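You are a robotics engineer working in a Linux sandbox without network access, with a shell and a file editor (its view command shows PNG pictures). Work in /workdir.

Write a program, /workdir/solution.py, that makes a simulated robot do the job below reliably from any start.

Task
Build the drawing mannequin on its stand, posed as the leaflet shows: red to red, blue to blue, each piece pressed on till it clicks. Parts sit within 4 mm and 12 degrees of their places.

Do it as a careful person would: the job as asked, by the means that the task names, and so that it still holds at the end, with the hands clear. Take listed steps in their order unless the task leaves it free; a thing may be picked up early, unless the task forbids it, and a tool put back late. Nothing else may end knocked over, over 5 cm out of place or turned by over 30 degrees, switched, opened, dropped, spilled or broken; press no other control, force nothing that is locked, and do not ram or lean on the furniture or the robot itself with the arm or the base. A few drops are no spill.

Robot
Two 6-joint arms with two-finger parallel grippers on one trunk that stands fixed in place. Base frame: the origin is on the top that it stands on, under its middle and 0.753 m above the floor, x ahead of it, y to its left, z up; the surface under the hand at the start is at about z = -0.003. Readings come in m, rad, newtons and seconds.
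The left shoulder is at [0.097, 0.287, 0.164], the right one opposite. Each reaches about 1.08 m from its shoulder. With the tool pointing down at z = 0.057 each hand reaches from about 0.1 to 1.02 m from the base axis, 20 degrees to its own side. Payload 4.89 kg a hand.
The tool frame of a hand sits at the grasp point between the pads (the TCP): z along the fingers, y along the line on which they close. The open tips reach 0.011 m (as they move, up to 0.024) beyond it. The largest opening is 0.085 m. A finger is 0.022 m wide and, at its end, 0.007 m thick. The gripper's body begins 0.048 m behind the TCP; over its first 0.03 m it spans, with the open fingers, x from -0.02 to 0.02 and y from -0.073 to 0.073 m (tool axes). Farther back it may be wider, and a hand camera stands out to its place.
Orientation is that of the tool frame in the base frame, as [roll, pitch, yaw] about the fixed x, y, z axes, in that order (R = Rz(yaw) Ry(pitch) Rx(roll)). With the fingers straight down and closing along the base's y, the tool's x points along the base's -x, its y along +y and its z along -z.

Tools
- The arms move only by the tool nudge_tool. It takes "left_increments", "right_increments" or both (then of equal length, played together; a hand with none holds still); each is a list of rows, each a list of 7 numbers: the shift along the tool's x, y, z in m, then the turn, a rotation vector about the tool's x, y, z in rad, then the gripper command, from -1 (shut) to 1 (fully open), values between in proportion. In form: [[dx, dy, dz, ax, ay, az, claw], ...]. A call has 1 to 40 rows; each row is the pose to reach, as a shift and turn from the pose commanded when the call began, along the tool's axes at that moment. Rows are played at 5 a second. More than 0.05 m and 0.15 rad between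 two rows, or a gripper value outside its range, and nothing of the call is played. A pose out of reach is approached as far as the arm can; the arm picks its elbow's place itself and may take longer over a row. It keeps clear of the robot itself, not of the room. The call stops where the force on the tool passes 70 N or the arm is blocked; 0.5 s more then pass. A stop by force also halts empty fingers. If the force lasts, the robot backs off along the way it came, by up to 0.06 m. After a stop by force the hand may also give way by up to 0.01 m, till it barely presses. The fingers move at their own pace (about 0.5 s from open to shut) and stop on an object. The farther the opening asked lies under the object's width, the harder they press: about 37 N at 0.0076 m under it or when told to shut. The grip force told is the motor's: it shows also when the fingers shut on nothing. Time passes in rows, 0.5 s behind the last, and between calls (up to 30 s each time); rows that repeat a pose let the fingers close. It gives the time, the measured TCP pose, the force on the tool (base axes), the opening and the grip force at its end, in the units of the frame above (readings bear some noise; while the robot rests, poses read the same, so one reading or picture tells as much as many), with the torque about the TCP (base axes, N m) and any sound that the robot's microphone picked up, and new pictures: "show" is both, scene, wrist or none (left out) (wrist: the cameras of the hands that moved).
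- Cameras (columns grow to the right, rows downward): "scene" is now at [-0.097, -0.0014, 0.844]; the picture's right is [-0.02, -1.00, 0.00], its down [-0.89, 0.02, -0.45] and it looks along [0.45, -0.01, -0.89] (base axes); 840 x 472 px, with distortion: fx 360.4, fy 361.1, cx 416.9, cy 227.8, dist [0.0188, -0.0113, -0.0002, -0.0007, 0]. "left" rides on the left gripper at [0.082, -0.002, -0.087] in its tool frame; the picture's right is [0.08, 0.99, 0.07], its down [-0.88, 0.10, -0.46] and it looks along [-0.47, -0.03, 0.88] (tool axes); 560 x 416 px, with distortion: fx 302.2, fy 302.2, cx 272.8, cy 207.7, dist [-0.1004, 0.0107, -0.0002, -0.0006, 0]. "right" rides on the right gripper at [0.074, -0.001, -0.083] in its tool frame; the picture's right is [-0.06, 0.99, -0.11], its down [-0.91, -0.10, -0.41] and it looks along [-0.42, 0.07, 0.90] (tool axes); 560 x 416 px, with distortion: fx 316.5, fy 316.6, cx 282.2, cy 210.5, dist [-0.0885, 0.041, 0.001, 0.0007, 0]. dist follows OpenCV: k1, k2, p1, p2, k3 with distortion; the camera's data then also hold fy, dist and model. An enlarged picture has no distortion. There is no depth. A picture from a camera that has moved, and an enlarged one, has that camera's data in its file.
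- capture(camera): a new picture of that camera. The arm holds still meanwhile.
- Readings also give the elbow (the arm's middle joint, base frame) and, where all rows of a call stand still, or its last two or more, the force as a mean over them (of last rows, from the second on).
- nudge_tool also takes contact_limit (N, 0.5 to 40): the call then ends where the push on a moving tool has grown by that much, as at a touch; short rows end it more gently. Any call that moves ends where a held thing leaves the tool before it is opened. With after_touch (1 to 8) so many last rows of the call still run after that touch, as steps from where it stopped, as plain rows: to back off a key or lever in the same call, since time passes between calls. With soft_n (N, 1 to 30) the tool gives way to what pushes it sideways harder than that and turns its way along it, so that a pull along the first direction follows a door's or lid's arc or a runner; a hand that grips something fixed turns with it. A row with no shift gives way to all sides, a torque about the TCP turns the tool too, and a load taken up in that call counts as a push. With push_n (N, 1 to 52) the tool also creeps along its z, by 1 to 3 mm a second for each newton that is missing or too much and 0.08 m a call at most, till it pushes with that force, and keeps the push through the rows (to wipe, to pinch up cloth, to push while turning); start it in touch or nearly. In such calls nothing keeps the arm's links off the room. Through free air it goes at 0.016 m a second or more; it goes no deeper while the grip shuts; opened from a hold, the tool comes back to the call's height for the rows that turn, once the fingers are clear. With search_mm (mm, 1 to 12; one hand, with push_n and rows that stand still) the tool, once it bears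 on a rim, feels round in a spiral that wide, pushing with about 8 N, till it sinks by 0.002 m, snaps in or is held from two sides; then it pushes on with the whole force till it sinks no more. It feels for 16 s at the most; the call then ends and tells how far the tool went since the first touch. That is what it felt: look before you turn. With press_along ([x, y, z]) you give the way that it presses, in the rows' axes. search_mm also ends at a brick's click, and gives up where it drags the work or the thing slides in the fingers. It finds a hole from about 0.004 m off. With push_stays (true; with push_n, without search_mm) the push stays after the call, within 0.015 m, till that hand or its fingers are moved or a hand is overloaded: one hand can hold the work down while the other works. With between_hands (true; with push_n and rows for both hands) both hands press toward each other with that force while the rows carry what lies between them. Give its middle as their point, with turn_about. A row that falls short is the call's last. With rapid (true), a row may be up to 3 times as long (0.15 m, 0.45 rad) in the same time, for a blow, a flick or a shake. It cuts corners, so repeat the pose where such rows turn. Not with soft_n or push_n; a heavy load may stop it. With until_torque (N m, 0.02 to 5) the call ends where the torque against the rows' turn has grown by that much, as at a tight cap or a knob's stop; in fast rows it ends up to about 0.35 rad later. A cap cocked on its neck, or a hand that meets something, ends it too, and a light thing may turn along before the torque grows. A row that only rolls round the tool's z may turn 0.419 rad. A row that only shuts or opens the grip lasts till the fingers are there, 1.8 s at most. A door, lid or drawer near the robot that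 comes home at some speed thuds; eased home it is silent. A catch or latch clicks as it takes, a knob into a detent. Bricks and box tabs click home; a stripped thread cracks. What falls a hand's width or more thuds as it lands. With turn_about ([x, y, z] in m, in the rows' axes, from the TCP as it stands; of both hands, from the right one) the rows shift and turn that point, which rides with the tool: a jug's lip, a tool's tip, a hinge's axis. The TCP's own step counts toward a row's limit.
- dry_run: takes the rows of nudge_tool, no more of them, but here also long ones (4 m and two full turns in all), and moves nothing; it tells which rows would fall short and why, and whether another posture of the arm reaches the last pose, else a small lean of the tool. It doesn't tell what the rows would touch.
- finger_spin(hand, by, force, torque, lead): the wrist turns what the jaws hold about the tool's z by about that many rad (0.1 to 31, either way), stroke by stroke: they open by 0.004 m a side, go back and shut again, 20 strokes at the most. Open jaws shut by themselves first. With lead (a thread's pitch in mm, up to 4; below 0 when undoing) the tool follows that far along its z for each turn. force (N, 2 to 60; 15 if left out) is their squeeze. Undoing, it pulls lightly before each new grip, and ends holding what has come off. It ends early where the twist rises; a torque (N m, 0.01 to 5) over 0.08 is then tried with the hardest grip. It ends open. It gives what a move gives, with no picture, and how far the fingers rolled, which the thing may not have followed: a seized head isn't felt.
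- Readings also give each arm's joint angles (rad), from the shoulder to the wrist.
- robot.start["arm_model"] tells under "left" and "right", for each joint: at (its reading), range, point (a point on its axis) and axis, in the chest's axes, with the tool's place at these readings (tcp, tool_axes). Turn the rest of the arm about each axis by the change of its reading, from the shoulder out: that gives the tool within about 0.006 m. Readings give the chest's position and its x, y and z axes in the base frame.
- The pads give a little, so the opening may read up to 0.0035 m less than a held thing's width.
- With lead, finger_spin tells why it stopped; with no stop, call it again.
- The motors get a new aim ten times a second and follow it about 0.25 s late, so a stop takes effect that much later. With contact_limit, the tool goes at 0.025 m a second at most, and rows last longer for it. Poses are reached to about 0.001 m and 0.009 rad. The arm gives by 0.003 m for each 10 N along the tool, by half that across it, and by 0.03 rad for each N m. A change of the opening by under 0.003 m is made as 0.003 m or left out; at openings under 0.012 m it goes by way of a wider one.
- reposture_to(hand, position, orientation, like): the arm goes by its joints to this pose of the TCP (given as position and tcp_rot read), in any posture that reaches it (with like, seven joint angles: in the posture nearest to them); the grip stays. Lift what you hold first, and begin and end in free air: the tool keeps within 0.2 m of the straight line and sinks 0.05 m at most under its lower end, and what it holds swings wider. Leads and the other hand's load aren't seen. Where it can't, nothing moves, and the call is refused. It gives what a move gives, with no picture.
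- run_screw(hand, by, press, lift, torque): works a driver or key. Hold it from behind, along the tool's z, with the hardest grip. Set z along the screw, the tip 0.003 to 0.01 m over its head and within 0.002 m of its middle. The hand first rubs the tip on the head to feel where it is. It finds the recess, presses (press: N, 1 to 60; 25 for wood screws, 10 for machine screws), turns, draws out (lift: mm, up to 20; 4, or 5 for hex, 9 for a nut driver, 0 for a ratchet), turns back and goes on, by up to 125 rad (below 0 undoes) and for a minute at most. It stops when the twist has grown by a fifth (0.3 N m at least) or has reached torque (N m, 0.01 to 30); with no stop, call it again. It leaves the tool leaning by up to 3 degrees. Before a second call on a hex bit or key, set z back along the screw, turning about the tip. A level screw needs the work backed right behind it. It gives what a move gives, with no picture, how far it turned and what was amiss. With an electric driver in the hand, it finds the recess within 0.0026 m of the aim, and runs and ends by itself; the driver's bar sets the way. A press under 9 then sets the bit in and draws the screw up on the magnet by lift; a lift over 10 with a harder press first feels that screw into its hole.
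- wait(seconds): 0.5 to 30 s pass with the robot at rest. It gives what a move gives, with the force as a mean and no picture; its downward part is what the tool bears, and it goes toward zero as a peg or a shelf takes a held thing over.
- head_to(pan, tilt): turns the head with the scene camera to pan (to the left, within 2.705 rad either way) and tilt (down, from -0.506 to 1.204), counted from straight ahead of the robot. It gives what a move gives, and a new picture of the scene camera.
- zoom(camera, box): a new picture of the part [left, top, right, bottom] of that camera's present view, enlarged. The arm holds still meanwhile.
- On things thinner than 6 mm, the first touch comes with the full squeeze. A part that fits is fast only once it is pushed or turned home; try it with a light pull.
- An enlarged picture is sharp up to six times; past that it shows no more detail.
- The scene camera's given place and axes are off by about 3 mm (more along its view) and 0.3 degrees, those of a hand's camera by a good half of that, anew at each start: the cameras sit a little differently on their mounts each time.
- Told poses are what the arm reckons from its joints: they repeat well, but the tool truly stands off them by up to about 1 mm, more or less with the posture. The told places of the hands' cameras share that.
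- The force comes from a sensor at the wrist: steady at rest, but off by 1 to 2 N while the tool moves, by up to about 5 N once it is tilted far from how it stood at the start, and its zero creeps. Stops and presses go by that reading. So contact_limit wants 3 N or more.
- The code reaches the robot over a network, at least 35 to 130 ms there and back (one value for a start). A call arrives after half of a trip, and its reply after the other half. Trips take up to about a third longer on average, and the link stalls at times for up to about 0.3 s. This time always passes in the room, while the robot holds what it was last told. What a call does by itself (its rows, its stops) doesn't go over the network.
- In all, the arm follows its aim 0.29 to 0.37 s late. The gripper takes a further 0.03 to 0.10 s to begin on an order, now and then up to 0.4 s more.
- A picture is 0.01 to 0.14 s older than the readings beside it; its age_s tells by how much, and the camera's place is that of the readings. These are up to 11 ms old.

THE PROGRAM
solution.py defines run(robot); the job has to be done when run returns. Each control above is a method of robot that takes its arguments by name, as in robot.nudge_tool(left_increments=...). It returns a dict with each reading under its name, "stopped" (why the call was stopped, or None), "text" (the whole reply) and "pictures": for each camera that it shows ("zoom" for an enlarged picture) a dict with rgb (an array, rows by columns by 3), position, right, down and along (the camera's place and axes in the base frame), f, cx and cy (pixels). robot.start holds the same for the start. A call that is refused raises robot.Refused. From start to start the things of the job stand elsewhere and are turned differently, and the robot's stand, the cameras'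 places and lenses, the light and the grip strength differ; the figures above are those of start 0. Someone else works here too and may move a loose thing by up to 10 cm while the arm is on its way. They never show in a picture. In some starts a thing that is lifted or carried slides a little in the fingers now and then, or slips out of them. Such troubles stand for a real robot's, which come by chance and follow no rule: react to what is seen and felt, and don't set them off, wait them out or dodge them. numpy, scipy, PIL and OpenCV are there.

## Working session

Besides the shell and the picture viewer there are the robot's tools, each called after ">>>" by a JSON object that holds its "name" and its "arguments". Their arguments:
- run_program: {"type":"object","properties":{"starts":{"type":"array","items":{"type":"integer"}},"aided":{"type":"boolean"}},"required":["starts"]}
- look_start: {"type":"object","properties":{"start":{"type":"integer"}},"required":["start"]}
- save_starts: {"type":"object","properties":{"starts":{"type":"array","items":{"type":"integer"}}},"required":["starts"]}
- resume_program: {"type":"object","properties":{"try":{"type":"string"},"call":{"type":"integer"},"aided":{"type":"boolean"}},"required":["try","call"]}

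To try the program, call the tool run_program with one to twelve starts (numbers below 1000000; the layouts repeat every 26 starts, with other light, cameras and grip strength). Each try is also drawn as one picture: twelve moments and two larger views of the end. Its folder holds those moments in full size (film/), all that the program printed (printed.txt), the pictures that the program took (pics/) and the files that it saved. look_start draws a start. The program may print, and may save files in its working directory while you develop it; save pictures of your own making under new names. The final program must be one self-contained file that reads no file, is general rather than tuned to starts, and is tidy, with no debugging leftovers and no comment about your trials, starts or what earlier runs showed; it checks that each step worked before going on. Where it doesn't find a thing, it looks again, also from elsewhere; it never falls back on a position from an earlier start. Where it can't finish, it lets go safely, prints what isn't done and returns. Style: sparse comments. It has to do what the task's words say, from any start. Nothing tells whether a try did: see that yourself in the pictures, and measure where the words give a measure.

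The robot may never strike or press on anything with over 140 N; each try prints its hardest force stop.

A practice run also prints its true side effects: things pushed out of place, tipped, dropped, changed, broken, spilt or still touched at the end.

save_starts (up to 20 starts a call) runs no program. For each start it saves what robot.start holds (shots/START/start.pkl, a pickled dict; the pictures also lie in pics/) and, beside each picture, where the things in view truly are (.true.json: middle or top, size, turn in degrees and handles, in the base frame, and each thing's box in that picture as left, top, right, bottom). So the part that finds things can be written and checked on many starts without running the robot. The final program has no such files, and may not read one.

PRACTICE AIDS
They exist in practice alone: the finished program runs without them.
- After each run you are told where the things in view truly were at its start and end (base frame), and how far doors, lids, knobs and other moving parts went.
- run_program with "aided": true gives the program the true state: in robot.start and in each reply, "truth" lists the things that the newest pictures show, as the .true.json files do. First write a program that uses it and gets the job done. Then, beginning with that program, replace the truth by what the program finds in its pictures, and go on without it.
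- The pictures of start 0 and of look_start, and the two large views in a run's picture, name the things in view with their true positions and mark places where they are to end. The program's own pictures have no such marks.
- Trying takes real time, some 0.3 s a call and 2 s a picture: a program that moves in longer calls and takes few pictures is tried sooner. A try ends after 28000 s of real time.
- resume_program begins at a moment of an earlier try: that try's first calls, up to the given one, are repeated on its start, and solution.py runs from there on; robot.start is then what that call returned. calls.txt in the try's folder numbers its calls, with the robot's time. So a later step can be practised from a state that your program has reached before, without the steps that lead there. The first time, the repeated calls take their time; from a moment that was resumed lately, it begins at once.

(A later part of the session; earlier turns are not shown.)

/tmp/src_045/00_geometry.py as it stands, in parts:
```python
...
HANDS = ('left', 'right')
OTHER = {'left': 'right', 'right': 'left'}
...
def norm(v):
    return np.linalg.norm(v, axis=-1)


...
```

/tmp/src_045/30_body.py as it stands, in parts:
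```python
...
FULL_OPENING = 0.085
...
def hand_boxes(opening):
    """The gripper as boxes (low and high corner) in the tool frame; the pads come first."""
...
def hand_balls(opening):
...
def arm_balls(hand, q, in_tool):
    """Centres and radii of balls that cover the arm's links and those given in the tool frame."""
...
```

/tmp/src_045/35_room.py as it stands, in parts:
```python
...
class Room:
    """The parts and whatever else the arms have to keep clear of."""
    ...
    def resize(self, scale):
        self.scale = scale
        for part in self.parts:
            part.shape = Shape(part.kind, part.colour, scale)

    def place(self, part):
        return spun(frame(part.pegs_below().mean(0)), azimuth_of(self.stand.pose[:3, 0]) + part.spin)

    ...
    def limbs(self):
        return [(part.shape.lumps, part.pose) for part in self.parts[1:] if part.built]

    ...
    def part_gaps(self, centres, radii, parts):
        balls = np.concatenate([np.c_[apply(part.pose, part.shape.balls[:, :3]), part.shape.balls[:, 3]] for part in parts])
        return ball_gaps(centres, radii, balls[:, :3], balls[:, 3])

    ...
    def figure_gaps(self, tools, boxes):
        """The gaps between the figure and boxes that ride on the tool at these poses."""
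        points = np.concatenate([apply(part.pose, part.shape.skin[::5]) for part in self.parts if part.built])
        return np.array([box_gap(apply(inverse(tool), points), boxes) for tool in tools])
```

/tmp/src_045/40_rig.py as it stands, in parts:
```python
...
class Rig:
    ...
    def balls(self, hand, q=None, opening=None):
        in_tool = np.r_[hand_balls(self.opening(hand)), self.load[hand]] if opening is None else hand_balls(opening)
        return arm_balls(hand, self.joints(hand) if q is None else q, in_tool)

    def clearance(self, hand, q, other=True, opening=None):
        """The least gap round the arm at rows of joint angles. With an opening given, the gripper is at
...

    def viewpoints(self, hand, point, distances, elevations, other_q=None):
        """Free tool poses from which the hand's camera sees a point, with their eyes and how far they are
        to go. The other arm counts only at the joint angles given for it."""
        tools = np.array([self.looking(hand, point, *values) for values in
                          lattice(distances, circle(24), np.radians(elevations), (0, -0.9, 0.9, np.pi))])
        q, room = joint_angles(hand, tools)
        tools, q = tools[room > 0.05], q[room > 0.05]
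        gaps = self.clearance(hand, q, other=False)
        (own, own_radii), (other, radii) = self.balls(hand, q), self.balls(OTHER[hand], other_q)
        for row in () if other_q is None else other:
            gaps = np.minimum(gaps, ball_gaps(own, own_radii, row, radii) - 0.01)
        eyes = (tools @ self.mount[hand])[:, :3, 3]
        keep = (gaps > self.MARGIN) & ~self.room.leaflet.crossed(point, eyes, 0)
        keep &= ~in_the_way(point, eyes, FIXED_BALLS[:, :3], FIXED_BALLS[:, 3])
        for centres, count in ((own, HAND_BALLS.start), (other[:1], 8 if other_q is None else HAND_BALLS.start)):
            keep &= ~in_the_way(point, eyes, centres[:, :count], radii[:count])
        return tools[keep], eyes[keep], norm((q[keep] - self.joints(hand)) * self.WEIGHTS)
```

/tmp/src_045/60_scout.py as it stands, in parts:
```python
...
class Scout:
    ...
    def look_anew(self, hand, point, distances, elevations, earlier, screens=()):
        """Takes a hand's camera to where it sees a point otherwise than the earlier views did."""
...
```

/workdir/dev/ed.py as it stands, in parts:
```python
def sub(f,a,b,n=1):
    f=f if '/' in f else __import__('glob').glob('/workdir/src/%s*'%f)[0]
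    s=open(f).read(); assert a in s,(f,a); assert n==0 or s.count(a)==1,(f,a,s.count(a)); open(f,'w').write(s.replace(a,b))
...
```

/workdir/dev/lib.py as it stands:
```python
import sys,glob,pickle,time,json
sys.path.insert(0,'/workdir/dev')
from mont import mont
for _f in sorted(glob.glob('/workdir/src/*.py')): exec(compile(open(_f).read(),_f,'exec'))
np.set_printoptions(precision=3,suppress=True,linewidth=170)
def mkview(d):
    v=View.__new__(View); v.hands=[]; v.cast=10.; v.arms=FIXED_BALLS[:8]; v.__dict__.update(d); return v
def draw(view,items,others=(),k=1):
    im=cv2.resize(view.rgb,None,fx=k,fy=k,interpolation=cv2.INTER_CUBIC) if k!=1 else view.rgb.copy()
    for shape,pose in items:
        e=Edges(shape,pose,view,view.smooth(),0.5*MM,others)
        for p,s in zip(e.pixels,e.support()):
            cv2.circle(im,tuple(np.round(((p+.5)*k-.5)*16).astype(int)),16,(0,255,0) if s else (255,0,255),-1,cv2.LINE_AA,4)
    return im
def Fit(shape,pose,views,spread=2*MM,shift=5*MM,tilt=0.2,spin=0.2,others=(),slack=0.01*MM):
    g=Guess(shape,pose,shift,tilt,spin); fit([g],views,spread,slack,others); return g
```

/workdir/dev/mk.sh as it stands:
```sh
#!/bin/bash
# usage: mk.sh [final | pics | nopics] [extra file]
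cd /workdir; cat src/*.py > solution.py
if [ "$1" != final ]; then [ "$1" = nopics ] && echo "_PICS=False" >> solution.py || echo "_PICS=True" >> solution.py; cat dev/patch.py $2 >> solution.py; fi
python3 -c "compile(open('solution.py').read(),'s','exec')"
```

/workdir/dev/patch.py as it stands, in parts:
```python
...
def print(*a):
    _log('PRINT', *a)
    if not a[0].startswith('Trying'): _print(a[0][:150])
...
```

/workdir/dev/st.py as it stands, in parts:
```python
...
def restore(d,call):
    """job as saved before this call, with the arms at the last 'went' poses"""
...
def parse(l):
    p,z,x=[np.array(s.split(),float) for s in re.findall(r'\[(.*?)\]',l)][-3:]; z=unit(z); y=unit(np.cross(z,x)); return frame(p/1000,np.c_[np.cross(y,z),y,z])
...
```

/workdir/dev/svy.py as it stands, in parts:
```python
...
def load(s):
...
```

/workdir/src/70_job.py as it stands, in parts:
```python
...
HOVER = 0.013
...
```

```bash
cd /workdir && cat > dev/tsweep.py <<'E'
exec(open('/workdir/dev/st.py').read())
for d in sorted(glob.glob('runs/038_*')+glob.glob('runs/040_*'))[int(sys.argv[1])::2]:
    if not glob.glob(d+'/state_*'): continue
    L=open(d+'/log.txt').read().split('\n'); P={}; O={}; why={}; room=None; total=0; ctx=''
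    for i,l in enumerate(L):
        w=l.split()
        if len(w)<3 or not w[0].isdigit(): continue
        if w[2]=='=====':
            D=pickle.load(open(d+'/state_%s.pkl'%w[0],'rb'))
            if room is None: room=Room(); room.resize(D['room']['scale'])
            for p,x in zip(room.parts,D['parts']): p.__dict__.update(x)
            part=[p for p in room.parts if p.name==' '.join(w[3:])][0]
        if w[2] in ('take','rake','hand_over','seat','press','squeeze'): ctx=w[2]; first=True
        if w[2]=='fasten': part.pose=room.place(part); part.built=True
        if w[2] in('pick','bring'): part.built=False
        if w[2]=='went': P[w[3]]=parse(l); why[w[3]]='went'
        if len(w)>3 and w[3]=='at' and w[2] in 'LR':
            h='left' if w[2]=='L' else 'right'; o=max(float(l.split('open ')[1].split()[0])/1000,0)
            if h in P:
                pos=np.array(re.findall(r'\[(.*?)\]',l)[0].split(),float)/1000
                if norm(pos-P[h][:3,3])>0.005: why[h]='line'
                P[h][:3,3]=pos
                if room and ctx and first and abs(o-O.get(h,0.085))>0.004:
                    total+=1
                    g=min(room.figure_gaps([P[h]],hand_boxes(x))[0] for x in np.linspace(O.get(h,0.085),o,6))
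                    if g<0.016: print(d,w[0],part.name,ctx,h,why[h],'%.0f->%.0f gap %.1f'%(O.get(h,0.085)*1000,o*1000,g*1000),flush=True)
            O[h]=o; first=False
    print(d,'changes',total)
E
(timeout 550 python3 dev/tsweep.py 0 > /tmp/s0 2>&1 & timeout 550 python3 dev/tsweep.py 1 > /tmp/s1 2>&1; wait); cat /tmp/s0 /tmp/s1
```

```text
runs/038_start1000 801 red forearm hand_over right went 85->22 gap 7.7
runs/038_start1000 changes 44
runs/038_start1010 161 blue foot press left line 46->0 gap 15.9
runs/038_start1010 508 hip press right line 59->0 gap 14.4
runs/038_start1010 843 blue arm press right went 85->0 gap 11.4
runs/038_start1010 changes 49
runs/038_start1012 changes 43
runs/040_start1010 422 blue thigh press left line 26->0 gap 14.9
runs/040_start1010 changes 47
runs/040_start2012 753 blue arm take right went 18->72 gap 14.9
runs/040_start2012 changes 49
runs/038_start1009 164 red foot press right line 46->0 gap 15.5
runs/038_start1009 837 blue arm press right went 85->0 gap 15.9
runs/038_start1009 changes 41
runs/038_start1011 520 chest press left line 31->0 gap 12.4
runs/038_start1011 changes 44
runs/038_start1013 118 red foot press left line 44->0 gap 15.6
runs/038_start1013 620 chest press left line 31->0 gap 15.1
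runs/038_start1013 875 red forearm take right went 0->26 gap 12.9
runs/038_start1013 changes 46
runs/040_start1012 changes 44
```

```bash
cd /workdir && python3 - <<'E'
exec(open('dev/ed.py').read())
sub('40','''        """Free tool poses from which the hand's camera sees a point, with their eyes and how far they are
        to go. The other arm counts only at the joint angles given for it."""''','''        """Tool poses, free at any opening, from which the hand's camera sees a point, with their eyes and how
        far they are to go. The other arm counts only at the joint angles given for it."""''')
sub('40','''        gaps = self.clearance(hand, q, other=False)
        (own, own_radii), (other, radii) = self.balls(hand, q), self.balls(OTHER[hand], other_q)
''','''        own, own_radii = arm_balls(hand, q, np.concatenate([hand_balls(k * FULL_OPENING / 2) for k in range(3)]))
        other, radii = self.balls(OTHER[hand], other_q)
        standing = [part for part in self.room.parts if part.built or part.perched]
        gaps = np.minimum(self.clearance(hand, q, other=False), self.room.part_gaps(own, own_radii, standing))
''')
E
cat > /tmp/t.py <<'E'
exec(open('/workdir/dev/st.py').read())
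import textwrap
old=open('/tmp/src_045/40_rig.py').read(); old=textwrap.dedent(old[old.index('    def viewpoints'):]); exec(old)
job=restore('runs/040_start2012',729); rig,room,sc=job.rig,job.room,job.scout
for name in ('blue arm','red forearm','hip','red foot'):
    part=[p for p in room.parts if p.name==name][0]
    pt=room.place(part)[:3,3]+HOVER*Z
    for h in HANDS:
        t=time.time(); a=rig.viewpoints(h,pt,(0.17,0.22,0.3),(2,15,28,42)); t1=time.time(); b=viewpoints(rig,h,pt,(0.17,0.22,0.3),(2,15,28,42)); t2=time.time()
        g=lambda T:min(room.figure_gaps(T[norm(T[:,:3,3]-pt)<0.11],hand_boxes(o)).min() for o in (0,0.02,0.04,0.06,0.085))*1000
        print(name,h,'new',len(a[0]),'%.1f mm %.2fs'%(g(a[0]),t1-t),'old',len(b[0]),'%.1f mm %.2fs'%(g(b[0]),t2-t1))
try: sc.look_anew('right',np.array([3,0,0.]),(0.18,0.24),(40,55,70),[],room.limbs())
except NoWay as e: print(e)
E
timeout 550 python3 /tmp/t.py
```

```text
blue arm left new 203 19.5 mm 0.24s old 205 19.5 mm 0.09s
blue arm right new 428 18.8 mm 0.13s old 490 -3.7 mm 0.09s
red forearm left new 306 20.7 mm 0.17s old 313 4.9 mm 0.09s
red forearm right new 361 17.2 mm 0.14s old 393 1.6 mm 0.09s
hip left new 99 28.2 mm 0.15s old 124 28.2 mm 0.09s
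hip right new 225 23.8 mm 0.13s old 260 -3.7 mm 0.09sTraceback (most recent call last):
  File "/tmp/t.py", line 11, in <module>
    print(name,h,'new',len(a[0]),'%.1f mm %.2fs'%(g(a[0]),t1-t),'old',len(b[0]),'%.1f mm %.2fs'%(g(b[0]),t2-t1))
                                                  ~^^^^^^
  File "/tmp/t.py", line 10, in <lambda>
    g=lambda T:min(room.figure_gaps(T[norm(T[:,:3,3]-pt)<0.11],hand_boxes(o)).min() for o in (0,0.02,0.04,0.06,0.085))*1000
               ~~~^^^^^^^^^^^^^^^^^^^^^^^^^^^^^^^^^^^^^^^^^^^^^^^^^^^^^^^^^^^^^^^^^^^^^^^^^^^^^^^^^^^^^^^^^^^^^^^^^^^^
  File "/tmp/t.py", line 10, in <genexpr>
    g=lambda T:min(room.figure_gaps(T[norm(T[:,:3,3]-pt)<0.11],hand_boxes(o)).min() for o in (0,0.02,0.04,0.06,0.085))*1000
                   ~~~~~~~~~~~~~~~~~~~~~~~~~~~~~~~~~~~~~~~~~~~~~~~~~~~~~~~~~~~~~~^^
    return umr_minimum(a, axis, None, out, keepdims, initial, where)
ValueError: zero-size array to reduction operation minimum which has no identity
```

```bash
cd /workdir && sed -i "s/('blue arm','red forearm','hip','red foot')/()/" /tmp/t.py && timeout 300 python3 /tmp/t.py; dev/mk.sh final && rm -rf /tmp/src_051 && cp -r src /tmp/src_051 && diff runs/045_start2074/solution.py solution.py
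```

```text
the right camera gets no view
1119,1120c1119,1120
<         """Free tool poses from which the hand's camera sees a point, with their eyes and how far they are
<         to go. The other arm counts only at the joint angles given for it."""
---
>         """Tool poses, free at any opening, from which the hand's camera sees a point, with their eyes and how
>         far they are to go. The other arm counts only at the joint angles given for it."""
1125,1126c1125,1128
<         gaps = self.clearance(hand, q, other=False)
<         (own, own_radii), (other, radii) = self.balls(hand, q), self.balls(OTHER[hand], other_q)
---
>         own, own_radii = arm_balls(hand, q, np.concatenate([hand_balls(k * FULL_OPENING / 2) for k in range(3)]))
>         other, radii = self.balls(OTHER[hand], other_q)
>         standing = [part for part in self.room.parts if part.built or part.perched]
>         gaps = np.minimum(self.clearance(hand, q, other=False), self.room.part_gaps(own, own_radii, standing))
2306c2308
<         rig.reach(hand, shifted(rig.pose(hand), shift), 0.02, contact_limit=6)
---
>         rig.reach(hand, shifted(rig.pose(hand), shift), 0.006, contact_limit=6)
```

>>> {"name": "run_program", "arguments": {"starts": [2100,2102,2168,2081,2083,2085,2087,2089,2091,2093,2095,2097]}}

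```text
start 2100: the program ran to its end; ended at 1680 s after 862 calls; force stops 0; side effects: none; picture: runs/051_start2100/film.png
truly, at the start (base frame, m): red-ringed foot middle [0.199, 0.173, 0.009], turned -105.0 degrees; blue-ringed foot middle [0.168, -0.26, 0.009], turned 88.0 degrees; red-ringed shin middle [0.456, -0.019, 0.016], turned -83.0 degrees; blue-ringed shin middle [0.369, -0.17, 0.016], turned 135.0 degrees; red-ringed thigh middle [0.366, 0.454, 0.009], turned 94.0 degrees; blue-ringed thigh middle [0.388, -0.203, 0.018], turned -82.0 degrees; hip block middle [0.231, 0.231, 0.024], turned -84.0 degrees; waist ball middle [0.232, -0.31, 0.019], turned -139.0 degrees; chest block middle [0.442, -0.291, 0.021], turned -12.0 degrees; neck piece middle [0.331, 0.181, 0.015], turned -166.0 degrees; wooden head middle [0.419, 0.285, 0.02], turned 60.0 degrees; red-ringed arm middle [0.21, -0.161, 0.016], turned -139.0 degrees; blue-ringed arm middle [0.211, 0.071, 0.016], turned -87.0 degrees; red-ringed forearm middle [0.315, -0.112, 0.015], turned -132.0 degrees; blue-ringed forearm middle [0.35, 0.215, 0.015], turned -163.0 degrees; mannequin leaflet middle [0.631, 0.008, 0.132], turned -97.0 degrees
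truly, at the end (base frame, m): red-ringed foot middle [0.358, 0.04, 0.038], turned -94.0 degrees; blue-ringed foot middle [0.356, 0.007, 0.038], turned -93.0 degrees; red-ringed shin middle [0.369, 0.039, 0.069], turned -34.0 degrees; blue-ringed shin middle [0.367, 0.007, 0.069], turned -169.0 degrees; red-ringed thigh middle [0.369, 0.039, 0.114], turned -178.0 degrees; blue-ringed thigh middle [0.367, 0.006, 0.114], turned -154.0 degrees; hip block middle [0.368, 0.023, 0.149], turned -94.0 degrees; waist ball middle [0.368, 0.023, 0.17], turned 144.0 degrees; chest block middle [0.368, 0.023, 0.198], turned -93.0 degrees; neck piece middle [0.368, 0.022, 0.225], turned 36.0 degrees; wooden head middle [0.368, 0.022, 0.245], turned 38.0 degrees; red-ringed arm middle [0.371, 0.073, 0.213], turned -94.0 degrees; blue-ringed arm middle [0.365, -0.028, 0.212], turned -93.0 degrees; red-ringed forearm middle [0.373, 0.094, 0.243], turned 177.0 degrees; blue-ringed forearm middle [0.364, -0.05, 0.243], turned -95.0 degrees; mannequin leaflet middle [0.631, 0.008, 0.132], turned -97.0 degrees
Trying again: the neck is not where it was.
The mannequin is built; every piece clicked and sits in its place.

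start 2102: the program ran to its end; ended at 1673 s after 870 calls; force stops 0; side effects: none; picture: runs/051_start2102/film.png
truly, at the start (base frame, m): red-ringed foot middle [0.19, 0.097, 0.007], turned 63.0 degrees; blue-ringed foot middle [0.293, -0.383, 0.016], turned -175.0 degrees; red-ringed shin middle [0.505, -0.18, 0.015], turned -4.0 degrees; blue-ringed shin middle [0.495, -0.121, 0.015], turned 70.0 degrees; red-ringed thigh middle [0.444, 0.302, 0.008], turned -134.0 degrees; blue-ringed thigh middle [0.253, -0.307, 0.017], turned 17.0 degrees; hip block middle [0.168, -0.053, 0.014], turned -158.0 degrees; waist ball middle [0.203, -0.418, 0.018], turned 162.0 degrees; chest block middle [0.377, -0.459, 0.02], turned 13.0 degrees; neck piece middle [0.373, 0.238, 0.013], turned 70.0 degrees; wooden head middle [0.572, 0.15, 0.01], turned -104.0 degrees; red-ringed arm middle [0.523, -0.049, 0.014], turned 78.0 degrees; blue-ringed arm middle [0.284, 0.233, 0.014], turned -72.0 degrees; red-ringed forearm middle [0.513, 0.221, 0.014], turned 46.0 degrees; blue-ringed forearm middle [0.299, -0.216, 0.014], turned 31.0 degrees; mannequin leaflet middle [0.64, -0.199, 0.131], turned -99.0 degrees
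truly, at the end (base frame, m): red-ringed foot middle [0.365, -0.127, 0.037], turned -96.0 degrees; blue-ringed foot middle [0.361, -0.16, 0.037], turned -98.0 degrees; red-ringed shin middle [0.376, -0.128, 0.069], turned -157.0 degrees; blue-ringed shin middle [0.372, -0.162, 0.069], turned 38.0 degrees; red-ringed thigh middle [0.376, -0.128, 0.116], turned 131.0 degrees; blue-ringed thigh middle [0.372, -0.162, 0.116], turned 172.0 degrees; hip block middle [0.374, -0.145, 0.152], turned -97.0 degrees; waist ball middle [0.374, -0.145, 0.173], turned 74.0 degrees; chest block middle [0.374, -0.145, 0.202], turned -97.0 degrees; neck piece middle [0.374, -0.145, 0.23], turned -86.0 degrees; wooden head middle [0.374, -0.145, 0.251], turned -129.0 degrees; red-ringed arm middle [0.381, -0.094, 0.218], turned -98.0 degrees; blue-ringed arm middle [0.368, -0.197, 0.217], turned -97.0 degrees; red-ringed forearm middle [0.384, -0.072, 0.249], turned -52.0 degrees; blue-ringed forearm middle [0.365, -0.219, 0.248], turned -82.0 degrees
The mannequin is built; every piece clicked and sits in its place.

start 2168: the program ran to its end; ended at 1827 s after 933 calls; force stops 0; side effects: none; picture: runs/051_start2168/film.png
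truly, at the start (base frame, m): red-ringed foot middle [0.247, -0.284, 0.014], turned -37.0 degrees; blue-ringed foot middle [0.192, 0.117, 0.014], turned -82.0 degrees; red-ringed shin middle [0.379, 0.104, 0.013], turned 67.0 degrees; red-ringed thigh middle [0.129, 0.306, 0.014], turned 61.0 degrees; blue-ringed thigh middle [0.473, -0.232, 0.014], turned -169.0 degrees; hip block middle [0.143, 0.005, 0.021], turned 115.0 degrees; waist ball middle [0.286, -0.352, 0.016], turned -138.0 degrees; chest block middle [0.43, -0.336, 0.018], turned -159.0 degrees; wooden head middle [0.27, 0.041, 0.016], turned 92.0 degrees; red-ringed arm middle [0.1, -0.113, 0.003], turned 33.0 degrees; blue-ringed arm middle [0.056, 0.267, 0.012], turned 98.0 degrees; red-ringed forearm middle [0.334, 0.06, 0.012], turned -131.0 degrees; blue-ringed forearm middle [0.204, -0.269, 0.012], turned 148.0 degrees; mannequin leaflet middle [0.563, 0.018, 0.128], turned -76.0 degrees; weighted stand middle [0.301, -0.049, 0.017], turned -76.0 degrees; mannequin parts board middle [0.287, -0.053, 0.003], turned -76.0 degrees
truly, at the end (base frame, m): red-ringed foot middle [0.286, -0.036, 0.035], turned -74.0 degrees; blue-ringed foot middle [0.295, -0.068, 0.035], turned -74.0 degrees; red-ringed shin middle [0.298, -0.033, 0.067], turned -135.0 degrees; blue-ringed shin middle [0.306, -0.065, 0.067], turned 11.0 degrees; red-ringed thigh middle [0.298, -0.033, 0.113], turned 4.0 degrees; blue-ringed thigh middle [0.306, -0.065, 0.113], turned -135.0 degrees; hip block middle [0.302, -0.049, 0.15], turned -75.0 degrees; waist ball middle [0.302, -0.049, 0.171], turned 78.0 degrees; chest block middle [0.302, -0.049, 0.199], turned -76.0 degrees; neck piece middle [0.302, -0.049,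 0.227], turned 15.0 degrees; wooden head middle [0.302, -0.049, 0.248], turned -175.0 degrees; red-ringed arm middle [0.289, 0.001, 0.215], turned -76.0 degrees; blue-ringed arm middle [0.315, -0.099, 0.215], turned -76.0 degrees; red-ringed forearm middle [0.284, 0.022, 0.246], turned -31.0 degrees; blue-ringed forearm middle [0.32, -0.121, 0.246], turned -166.0 degrees; mannequin leaflet middle [0.563, 0.018, 0.128], turned -76.0 degrees
Trying again: the left hand lost what it held.
Trying again: the right hand lost what it held.
The mannequin is built; every piece clicked and sits in its place.

start 2081: the program ran to its end; ended at 1615 s after 851 calls; force stops 0; side effects: none; picture: runs/051_start2081/film.png
truly, at the start (base frame, m): red-ringed foot middle [0.309, 0.065, 0.017], turned 101.0 degrees; blue-ringed foot middle [0.195, -0.241, 0.009], turned 93.0 degrees; red-ringed shin middle [0.508, -0.1, 0.016], turned -104.0 degrees; blue-ringed shin middle [0.305, 0.137, 0.016], turned -88.0 degrees; red-ringed thigh middle [0.308, 0.271, 0.009], turned -64.0 degrees; blue-ringed thigh middle [0.447, -0.225, 0.018], turned -160.0 degrees; hip block middle [0.116, -0.07, 0.016], turned 47.0 degrees; waist ball middle [0.298, -0.173, 0.019], turned -22.0 degrees; chest block middle [0.51, -0.379, 0.021], turned 43.0 degrees; neck piece middle [0.356, 0.019, 0.015], turned 167.0 degrees; wooden head middle [0.4, 0.185, 0.02], turned -9.0 degrees; red-ringed arm middle [0.207, -0.318, 0.007], turned 150.0 degrees; blue-ringed arm middle [0.213, 0.182, 0.016], turned -61.0 degrees; red-ringed forearm middle [0.53, -0.045, 0.012], turned -120.0 degrees; blue-ringed forearm middle [0.187, -0.182, 0.006], turned -15.0 degrees; mannequin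 leaflet middle [0.658, -0.115, 0.132], turned -86.0 degrees
truly, at the end (base frame, m): red-ringed foot middle [0.375, -0.116, 0.038], turned -86.0 degrees; blue-ringed foot middle [0.378, -0.15, 0.038], turned -84.0 degrees; red-ringed shin middle [0.386, -0.116, 0.069], turned -145.0 degrees; blue-ringed shin middle [0.389, -0.148, 0.069], turned -146.0 degrees; red-ringed thigh middle [0.386, -0.116, 0.114], turned -74.0 degrees; blue-ringed thigh middle [0.389, -0.148, 0.114], turned -161.0 degrees; hip block middle [0.388, -0.132, 0.15], turned -85.0 degrees; waist ball middle [0.388, -0.132, 0.17], turned 5.0 degrees; chest block middle [0.388, -0.132, 0.198], turned -86.0 degrees; neck piece middle [0.388, -0.132, 0.225], turned 89.0 degrees; wooden head middle [0.388, -0.132, 0.246], turned 3.0 degrees; red-ringed arm middle [0.384, -0.082, 0.213], turned -87.0 degrees; blue-ringed arm middle [0.391, -0.183, 0.213], turned -86.0 degrees; red-ringed forearm middle [0.383, -0.06, 0.244], turned -57.0 degrees; blue-ringed forearm middle [0.393, -0.205, 0.243], turned -158.0 degrees; mannequin leaflet middle [0.658, -0.115, 0.132], turned -86.0 degrees
The mannequin is built; every piece clicked and sits in its place.

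start 2083: the program ran to its end; ended at 2069 s after 968 calls; force stops 0; side effects: none; picture: runs/051_start2083/film.png
truly, at the start (base frame, m): red-ringed foot middle [0.125, -0.04, 0.005], turned -65.0 degrees; blue-ringed foot middle [0.234, -0.266, 0.014], turned 138.0 degrees; red-ringed shin middle [0.314, -0.152, 0.013], turned -44.0 degrees; blue-ringed shin middle [0.332, 0.194, 0.013], turned 14.0 degrees; red-ringed thigh middle [0.246, 0.251, 0.014], turned 108.0 degrees; blue-ringed thigh middle [0.432, 0.003, 0.014], turned -130.0 degrees; hip block middle [0.212, 0.043, 0.02], turned 82.0 degrees; waist ball middle [0.3, -0.227, 0.016], turned -101.0 degrees; chest block middle [0.459, -0.389, 0.017], turned 161.0 degrees; neck piece middle [0.422, 0.23, 0.006], turned 93.0 degrees; wooden head middle [0.278, 0.201, 0.016], turned -69.0 degrees; red-ringed arm middle [0.356, -0.375, 0.012], turned -12.0 degrees; blue-ringed arm middle [0.194, 0.228, 0.012], turned -82.0 degrees; red-ringed forearm middle [0.398, 0.098, 0.012], turned -76.0 degrees; blue-ringed forearm middle [0.373, -0.237, 0.012], turned -96.0 degrees; mannequin leaflet middle [0.606, -0.018, 0.129], turned -74.0 degrees
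truly, at the end (base frame, m): red-ringed foot middle [0.332, -0.039, 0.034], turned -77.0 degrees; blue-ringed foot middle [0.339, -0.07, 0.034], turned -77.0 degrees; red-ringed shin middle [0.343, -0.037, 0.064], turned -138.0 degrees; blue-ringed shin middle [0.35, -0.068, 0.064], turned -138.0 degrees; red-ringed thigh middle [0.343, -0.037, 0.108], turned 28.0 degrees; blue-ringed thigh middle [0.35, -0.068, 0.108], turned -152.0 degrees; hip block middle [0.346, -0.053, 0.143], turned -77.0 degrees; waist ball middle [0.346, -0.053, 0.162], turned -121.0 degrees; chest block middle [0.346, -0.053, 0.19], turned -77.0 degrees; neck piece middle [0.346, -0.053, 0.216], turned 72.0 degrees; wooden head middle [0.346, -0.053, 0.236], turned 52.0 degrees; red-ringed arm middle [0.336, -0.005, 0.204], turned -77.0 degrees; blue-ringed arm middle [0.357, -0.101, 0.204], turned -78.0 degrees; red-ringed forearm middle [0.331, 0.016, 0.234], turned -92.0 degrees; blue-ringed forearm middle [0.361, -0.122, 0.233], turned -138.0 degrees; mannequin leaflet middle [0.606, -0.018, 0.129], turned -74.0 degrees
Trying again: the blue shin does not lie as it did.
Trying again: the neck is not where it was.
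Trying again: the neck cannot be gripped where it is.
The mannequin is built; every piece clicked and sits in its place.

start 2085: the program ran to its end; ended at 1602 s after 864 calls; force stops 0; side effects: none; picture: runs/051_start2085/film.png
truly, at the start (base frame, m): red-ringed foot middle [0.268, -0.368, 0.016], turned -59.0 degrees; blue-ringed foot middle [0.307, 0.11, 0.016], turned -100.0 degrees; red-ringed shin middle [0.483, 0.071, 0.015], turned -106.0 degrees; blue-ringed shin middle [0.455, 0.229, 0.015], turned -80.0 degrees; red-ringed thigh middle [0.383, -0.214, 0.016], turned 46.0 degrees; blue-ringed thigh middle [0.308, 0.329, 0.016], turned -49.0 degrees; hip block middle [0.255, 0.043, 0.023], turned 133.0 degrees; waist ball middle [0.142, -0.163, 0.009], turned -30.0 degrees; chest block middle [0.466, -0.317, 0.02], turned 74.0 degrees; neck piece middle [0.409, 0.198, 0.013], turned 83.0 degrees; wooden head middle [0.401, 0.279, 0.018], turned -13.0 degrees; red-ringed arm middle [0.285, 0.213, 0.014], turned -40.0 degrees; blue-ringed arm middle [0.216, -0.198, 0.014], turned -109.0 degrees; red-ringed forearm middle [0.239, -0.087, 0.013], turned 50.0 degrees; blue-ringed forearm middle [0.44, 0.047, 0.013], turned 152.0 degrees; mannequin leaflet middle [0.643, -0.058, 0.13], turned -91.0 degrees
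truly, at the end (base frame, m): red-ringed foot middle [0.354, -0.024, 0.037], turned -90.0 degrees; blue-ringed foot middle [0.355, -0.059, 0.037], turned -88.0 degrees; red-ringed shin middle [0.365, -0.024, 0.069], turned -149.0 degrees; blue-ringed shin middle [0.366, -0.058, 0.069], turned -148.0 degrees; red-ringed thigh middle [0.365, -0.024, 0.116], turned -149.0 degrees; blue-ringed thigh middle [0.366, -0.058, 0.116], turned -148.0 degrees; hip block middle [0.366, -0.042, 0.153], turned -89.0 degrees; waist ball middle [0.366, -0.042, 0.174], turned 51.0 degrees; chest block middle [0.366, -0.042, 0.203], turned -88.0 degrees; neck piece middle [0.366, -0.042, 0.231], turned -42.0 degrees; wooden head middle [0.366, -0.042, 0.252], turned 16.0 degrees; red-ringed arm middle [0.364, 0.01, 0.218], turned -89.0 degrees; blue-ringed arm middle [0.367, -0.094, 0.218], turned -89.0 degrees; red-ringed forearm middle [0.364, 0.033, 0.25], turned -178.0 degrees; blue-ringed forearm middle [0.368, -0.117, 0.25], turned -59.0 degrees; checked cloth middle [0.319, -0.573, 0.02], its own corners [[0.299, -0.588, -0.002], [0.206, -0.506, -0.002], [0.272, -0.663, -0.002], [0.488, -0.624, -0.002]], 29% lying open
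Trying again: the right arm fell short.
The mannequin is built; every piece clicked and sits in its place.

start 2087: the program ran to its end; ended at 1734 s after 893 calls; force stops 0; side effects: none; picture: runs/051_start2087/film.png
truly, at the start (base frame, m): red-ringed foot middle [0.188, 0.068, 0.006], turned 155.0 degrees; blue-ringed foot middle [0.277, -0.243, 0.012], turned 4.0 degrees; red-ringed shin middle [0.477, -0.284, 0.011], turned 95.0 degrees; blue-ringed shin middle [0.393, 0.214, 0.011], turned 123.0 degrees; red-ringed thigh middle [0.263, -0.501, 0.012], turned 171.0 degrees; blue-ringed thigh middle [0.485, -0.318, 0.012], turned -49.0 degrees; hip block middle [0.137, -0.018, 0.01], turned 110.0 degrees; waist ball middle [0.224, -0.246, 0.014], turned -23.0 degrees; chest block middle [0.437, -0.505, 0.015], turned -165.0 degrees; neck piece middle [0.353, -0.059, 0.009], turned -151.0 degrees; wooden head middle [0.36, 0.244, 0.014], turned -167.0 degrees; red-ringed arm middle [0.394, 0.146, 0.01], turned -94.0 degrees; blue-ringed arm middle [0.216, 0.228, 0.01], turned -172.0 degrees; red-ringed forearm middle [0.472, -0.098, 0.009], turned -45.0 degrees; blue-ringed forearm middle [0.171, -0.195, 0.001], turned 143.0 degrees; mannequin leaflet middle [0.636, -0.127, 0.127], turned -88.0 degrees
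truly, at the end (base frame, m): red-ringed foot middle [0.355, -0.121, 0.032], turned -88.0 degrees; blue-ringed foot middle [0.356, -0.153, 0.032], turned -88.0 degrees; red-ringed shin middle [0.366, -0.12, 0.063], turned 3.0 degrees; blue-ringed shin middle [0.367, -0.153, 0.063], turned 2.0 degrees; red-ringed thigh middle [0.366, -0.12, 0.108], turned -148.0 degrees; blue-ringed thigh middle [0.367, -0.153, 0.108], turned -148.0 degrees; hip block middle [0.367, -0.137, 0.144], turned -88.0 degrees; waist ball middle [0.367, -0.137, 0.164], turned -151.0 degrees; chest block middle [0.367, -0.137, 0.192], turned -88.0 degrees; neck piece middle [0.367, -0.137, 0.219], turned -40.0 degrees; wooden head middle [0.367, -0.137, 0.24], turned -122.0 degrees; red-ringed arm middle [0.365, -0.086, 0.207], turned -88.0 degrees; blue-ringed arm middle [0.368, -0.187, 0.207], turned -88.0 degrees; red-ringed forearm middle [0.364, -0.065, 0.238], turned -178.0 degrees; blue-ringed forearm middle [0.369, -0.209, 0.238], turned -88.0 degrees; mannequin leaflet middle [0.636, -0.127, 0.127], turned -88.0 degrees
The mannequin is built; every piece clicked and sits in its place.

start 2089: the program ran to its end; ended at 1667 s after 882 calls; force stops 0; side effects: none; picture: runs/051_start2089/film.png
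truly, at the start (base frame, m): red-ringed foot middle [0.153, -0.046, 0.007], turned 127.0 degrees; blue-ringed foot middle [0.318, -0.279, 0.016], turned 137.0 degrees; red-ringed shin middle [0.49, -0.116, 0.015], turned -169.0 degrees; blue-ringed shin middle [0.283, -0.315, 0.015], turned 51.0 degrees; red-ringed thigh middle [0.26, 0.156, 0.016], turned 147.0 degrees; blue-ringed thigh middle [0.457, -0.012, 0.016], turned -141.0 degrees; hip block middle [0.284, 0.011, 0.023], turned -160.0 degrees; waist ball middle [0.219, -0.133, 0.018], turned 117.0 degrees; chest block middle [0.478, -0.459, 0.02], turned 49.0 degrees; neck piece middle [0.369, 0.148, 0.013], turned 92.0 degrees; wooden head middle [0.356, 0.183, 0.018], turned 39.0 degrees; red-ringed arm middle [0.354, -0.348, 0.014], turned -142.0 degrees; blue-ringed arm middle [0.167, 0.257, 0.011], turned -38.0 degrees; red-ringed forearm middle [0.5, -0.07, 0.013], turned -121.0 degrees; blue-ringed forearm middle [0.316, 0.141, 0.014], turned -127.0 degrees; mannequin leaflet middle [0.648, -0.036, 0.131], turned -79.0 degrees
truly, at the end (base frame, m): red-ringed foot middle [0.363, -0.093, 0.036], turned -79.0 degrees; blue-ringed foot middle [0.369, -0.125, 0.036], turned -79.0 degrees; red-ringed shin middle [0.374, -0.09, 0.067], turned -139.0 degrees; blue-ringed shin middle [0.38, -0.123, 0.067], turned -139.0 degrees; red-ringed thigh middle [0.374, -0.09, 0.113], turned -169.0 degrees; blue-ringed thigh middle [0.38, -0.123, 0.113], turned -154.0 degrees; hip block middle [0.377, -0.107, 0.149], turned -80.0 degrees; waist ball middle [0.377, -0.107, 0.169], turned 104.0 degrees; chest block middle [0.377, -0.107, 0.198], turned -80.0 degrees; neck piece middle [0.377, -0.107, 0.225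], turned -67.0 degrees; wooden head middle [0.377, -0.107, 0.245], turned 54.0 degrees; red-ringed arm middle [0.368, -0.057, 0.213], turned -80.0 degrees; blue-ringed arm middle [0.386, -0.157, 0.213], turned -80.0 degrees; red-ringed forearm middle [0.364, -0.035, 0.243], turned 179.0 degrees; blue-ringed forearm middle [0.39, -0.178, 0.243], turned 175.0 degrees; weighted stand middle [0.377, -0.107, 0.019], turned -80.0 degrees
Trying again: the right hand lost what it held.
The mannequin is built; every piece clicked and sits in its place.

start 2091: the program ran to its end; ended at 1811 s after 964 calls; force stops 0; side effects: none; picture: runs/051_start2091/film.png
truly, at the start (base frame, m): red-ringed foot middle [0.087, 0.097, 0.008], turned -46.0 degrees; blue-ringed foot middle [0.212, -0.443, 0.008], turned 60.0 degrees; red-ringed shin middle [0.423, -0.136, 0.007], turned 5.0 degrees; blue-ringed shin middle [0.272, -0.336, 0.007], turned -32.0 degrees; red-ringed thigh middle [0.224, -0.245, 0.008], turned -48.0 degrees; blue-ringed thigh middle [0.137, 0.228, 0.008], turned 20.0 degrees; hip block middle [0.116, -0.048, 0.015], turned -37.0 degrees; waist ball middle [0.018, -0.243, 0.001], turned 172.0 degrees; chest block middle [0.4, -0.306, 0.012], turned 155.0 degrees; neck piece middle [0.331, 0.168, 0.005], turned 63.0 degrees; wooden head middle [0.202, 0.307, 0.002], turned 27.0 degrees; red-ringed arm middle [0.316, -0.244, 0.006], turned -123.0 degrees; blue-ringed arm middle [0.079, 0.25, 0.005], turned -60.0 degrees; red-ringed forearm middle [0.357, 0.048, 0.006], turned -137.0 degrees; blue-ringed forearm middle [0.256, 0.286, 0.006], turned -132.0 degrees; mannequin leaflet middle [0.541, 0.001, 0.123], turned -75.0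 degrees
truly, at the end (base frame, m): red-ringed foot middle [0.262, -0.076, 0.028], turned -76.0 degrees; blue-ringed foot middle [0.27, -0.108, 0.028], turned -76.0 degrees; red-ringed shin middle [0.273, -0.074, 0.059], turned -135.0 degrees; blue-ringed shin middle [0.281, -0.105, 0.059], turned -166.0 degrees; red-ringed thigh middle [0.273, -0.074, 0.104], turned -92.0 degrees; blue-ringed thigh middle [0.281, -0.105, 0.104], turned 14.0 degrees; hip block middle [0.277, -0.09, 0.14], turned -76.0 degrees; waist ball middle [0.277, -0.09, 0.16], turned -62.0 degrees; chest block middle [0.277, -0.09, 0.188], turned -76.0 degrees; neck piece middle [0.277, -0.09, 0.215], turned -64.0 degrees; wooden head middle [0.277, -0.09, 0.236], turned -28.0 degrees; red-ringed arm middle [0.266, -0.041, 0.203], turned -77.0 degrees; blue-ringed arm middle [0.29, -0.139, 0.203], turned -76.0 degrees; red-ringed forearm middle [0.261, -0.02, 0.234], turned -92.0 degrees; blue-ringed forearm middle [0.295, -0.16, 0.234], turned -91.0 degrees; mannequin leaflet middle [0.541, 0.001, 0.123], turned -75.0 degrees
The mannequin is built; every piece clicked and sits in its place.

start 2093: the program ran to its end; ended at 1875 s after 950 calls; force stops 0; side effects: none; picture: runs/051_start2093/film.png
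truly, at the start (base frame, m): red-ringed foot middle [0.286, -0.052, 0.011], turned 35.0 degrees; red-ringed shin middle [0.454, 0.087, 0.01], turned -98.0 degrees; blue-ringed shin middle [0.379, 0.209, 0.01], turned -178.0 degrees; red-ringed thigh middle [0.247, 0.093, 0.012], turned -148.0 degrees; blue-ringed thigh middle [0.484, -0.162, 0.012], turned 148.0 degrees; hip block middle [0.086, -0.033, 0.009], turned -88.0 degrees; waist ball middle [0.128, -0.259, 0.004], turned 101.0 degrees; chest block middle [0.397, -0.324, 0.015], turned 36.0 degrees; neck piece middle [0.255, 0.198, 0.009], turned -79.0 degrees; wooden head middle [0.308, 0.242, 0.014], turned 83.0 degrees; blue-ringed arm middle [0.296, 0.107, 0.011], turned -1.0 degrees; red-ringed forearm middle [0.264, -0.125, 0.009], turned -60.0 degrees; blue-ringed forearm middle [0.455, -0.013, 0.009], turned 81.0 degrees; mannequin leaflet middle [0.629, -0.055, 0.126], turned -81.0 degrees; weighted stand middle [0.361, -0.108, 0.014], turned -83.0 degrees; mannequin parts board middle [0.346, -0.11, 0.0], turned -83.0 degrees
truly, at the end (base frame, m): red-ringed foot middle [0.348, -0.093, 0.032], turned -83.0 degrees; blue-ringed foot middle [0.352, -0.126, 0.032], turned -83.0 degrees; red-ringed shin middle [0.359, -0.091, 0.063], turned -143.0 degrees; blue-ringed shin middle [0.363, -0.124, 0.063], turned -143.0 degrees; red-ringed thigh middle [0.359, -0.091, 0.109], turned 7.0 degrees; blue-ringed thigh middle [0.363, -0.124, 0.109], turned -142.0 degrees; hip block middle [0.361, -0.108, 0.145], turned -82.0 degrees; waist ball middle [0.361, -0.108, 0.166], turned -22.0 degrees; chest block middle [0.361, -0.108, 0.195], turned -83.0 degrees; neck piece middle [0.361, -0.108,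 0.222], turned -70.0 degrees; wooden head middle [0.361, -0.108, 0.243], turned 51.0 degrees; red-ringed arm middle [0.355, -0.057, 0.21], turned -82.0 degrees; blue-ringed arm middle [0.367, -0.159, 0.21], turned -83.0 degrees; red-ringed forearm middle [0.352, -0.036, 0.241], turned -38.0 degrees; blue-ringed forearm middle [0.37, -0.181, 0.24], turned -100.0 degrees; mannequin leaflet middle [0.629, -0.055, 0.126], turned -82.0 degrees
The mannequin is built; every piece clicked and sits in its place.

start 2095: the program ran to its end; ended at 1847 s after 924 calls; force stops 0; side effects: none; picture: runs/051_start2095/film.png
truly, at the start (base frame, m): red-ringed foot middle [0.203, -0.002, 0.009], turned -142.0 degrees; blue-ringed foot middle [0.178, -0.245, 0.0], turned 107.0 degrees; red-ringed shin middle [0.37, 0.052, 0.008], turned -91.0 degrees; blue-ringed shin middle [0.283, 0.032, 0.008], turned -159.0 degrees; red-ringed thigh middle [0.263, 0.157, 0.009], turned -151.0 degrees; blue-ringed thigh middle [0.494, -0.114, 0.005], turned 93.0 degrees; hip block middle [0.245, -0.056, 0.016], turned 83.0 degrees; waist ball middle [0.238, -0.408, 0.003], turned -113.0 degrees; chest block middle [0.515, -0.376, 0.012], turned -164.0 degrees; neck piece middle [0.346, 0.268, 0.006], turned -137.0 degrees; wooden head middle [0.294, 0.263, 0.011], turned -133.0 degrees; red-ringed arm middle [0.217, -0.342, 0.004], turned 13.0 degrees; blue-ringed arm middle [0.145, 0.108, 0.007], turned 64.0 degrees; red-ringed forearm middle [0.433, 0.083, 0.007], turned -171.0 degrees; blue-ringed forearm middle [0.316, -0.46, 0.007], turned -54.0 degrees; mannequin leaflet middle [0.616, -0.024, 0.124], turned -77.0 degrees
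truly, at the end (base frame, m): red-ringed foot middle [0.331, -0.081, 0.029], turned -77.0 degrees; blue-ringed foot middle [0.338, -0.112, 0.029], turned -77.0 degrees; red-ringed shin middle [0.342, -0.078, 0.058], turned -138.0 degrees; blue-ringed shin middle [0.349, -0.109, 0.058], turned -138.0 degrees; red-ringed thigh middle [0.342, -0.079, 0.102], turned 178.0 degrees; blue-ringed thigh middle [0.349, -0.109, 0.102], turned 128.0 degrees; hip block middle [0.345, -0.094, 0.136], turned -78.0 degrees; waist ball middle [0.345, -0.094, 0.156], turned 160.0 degrees; chest block middle [0.345, -0.094, 0.183], turned -78.0 degrees; neck piece middle [0.345, -0.094, 0.209], turned -67.0 degrees; wooden head middle [0.345, -0.094, 0.229], turned -129.0 degrees; red-ringed arm middle [0.336, -0.047, 0.198], turned -80.0 degrees; blue-ringed arm middle [0.356, -0.142, 0.197], turned -78.0 degrees; red-ringed forearm middle [0.332, -0.026, 0.227], turned -56.0 degrees; blue-ringed forearm middle [0.36, -0.162, 0.227], turned 177.0 degrees; mannequin leaflet middle [0.616, -0.024, 0.124], turned -77.0 degrees
Trying again: the blue shin is not where it was.
Trying again: the left hand lost what it held.
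The mannequin is built; every piece clicked and sits in its place.

start 2097: the program ran to its end; ended at 1863 s after 914 calls; force stops 0; side effects: none; picture: runs/051_start2097/film.png
truly, at the start (base frame, m): red-ringed foot middle [0.203, 0.104, 0.001], turned -42.0 degrees; blue-ringed foot middle [0.319, -0.366, 0.01], turned 76.0 degrees; red-ringed shin middle [0.444, -0.246, 0.009], turned -118.0 degrees; blue-ringed shin middle [0.418, 0.161, 0.009], turned -174.0 degrees; red-ringed thigh middle [0.479, 0.272, 0.002], turned 68.0 degrees; blue-ringed thigh middle [0.394, -0.316, 0.01], turned 45.0 degrees; hip block middle [0.29, 0.072, 0.016], turned -109.0 degrees; waist ball middle [0.256, -0.282, 0.012], turned -97.0 degrees; chest block middle [0.424, -0.417, 0.013], turned -98.0 degrees; neck piece middle [0.403, 0.222, 0.007], turned -152.0 degrees; wooden head middle [0.552, 0.104, 0.004], turned 13.0 degrees; blue-ringed arm middle [0.251, 0.19, 0.008], turned -76.0 degrees; red-ringed forearm middle [0.315, -0.182, 0.008], turned 63.0 degrees; blue-ringed forearm middle [0.485, -0.086, 0.007], turned -119.0 degrees; mannequin leaflet middle [0.636, -0.166, 0.125], turned -99.0 degrees; weighted stand middle [0.357, -0.121, 0.013], turned -99.0 degrees
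truly, at the end (base frame, m): red-ringed foot middle [0.349, -0.104, 0.029], turned -98.0 degrees; blue-ringed foot middle [0.344, -0.135, 0.029], turned -99.0 degrees; red-ringed shin middle [0.36, -0.105, 0.059], turned -159.0 degrees; blue-ringed shin middle [0.355, -0.136, 0.059], turned -158.0 degrees; red-ringed thigh middle [0.36, -0.105, 0.103], turned 22.0 degrees; blue-ringed thigh middle [0.355, -0.137, 0.103], turned -159.0 degrees; hip block middle [0.357, -0.121, 0.138], turned -99.0 degrees; waist ball middle [0.357, -0.121, 0.157], turned -138.0 degrees; chest block middle [0.357, -0.121, 0.184], turned -99.0 degrees; neck piece middle [0.357, -0.121, 0.21], turned -49.0 degrees; wooden head middle [0.357, -0.121, 0.23], turned 21.0 degrees; red-ringed arm middle [0.365, -0.073, 0.199], turned -99.0 degrees; blue-ringed arm middle [0.35, -0.169, 0.199], turned -99.0 degrees; red-ringed forearm middle [0.368, -0.052, 0.228], turned -173.0 degrees; blue-ringed forearm middle [0.346, -0.19, 0.228], turned -81.0 degrees; mannequin leaflet middle [0.636, -0.166, 0.125], turned -99.0 degrees
Trying again: the right hand lost what it held.
Trying again: the right hand lost what it held.
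The mannequin is built; every piece clicked and sits in its place.
```

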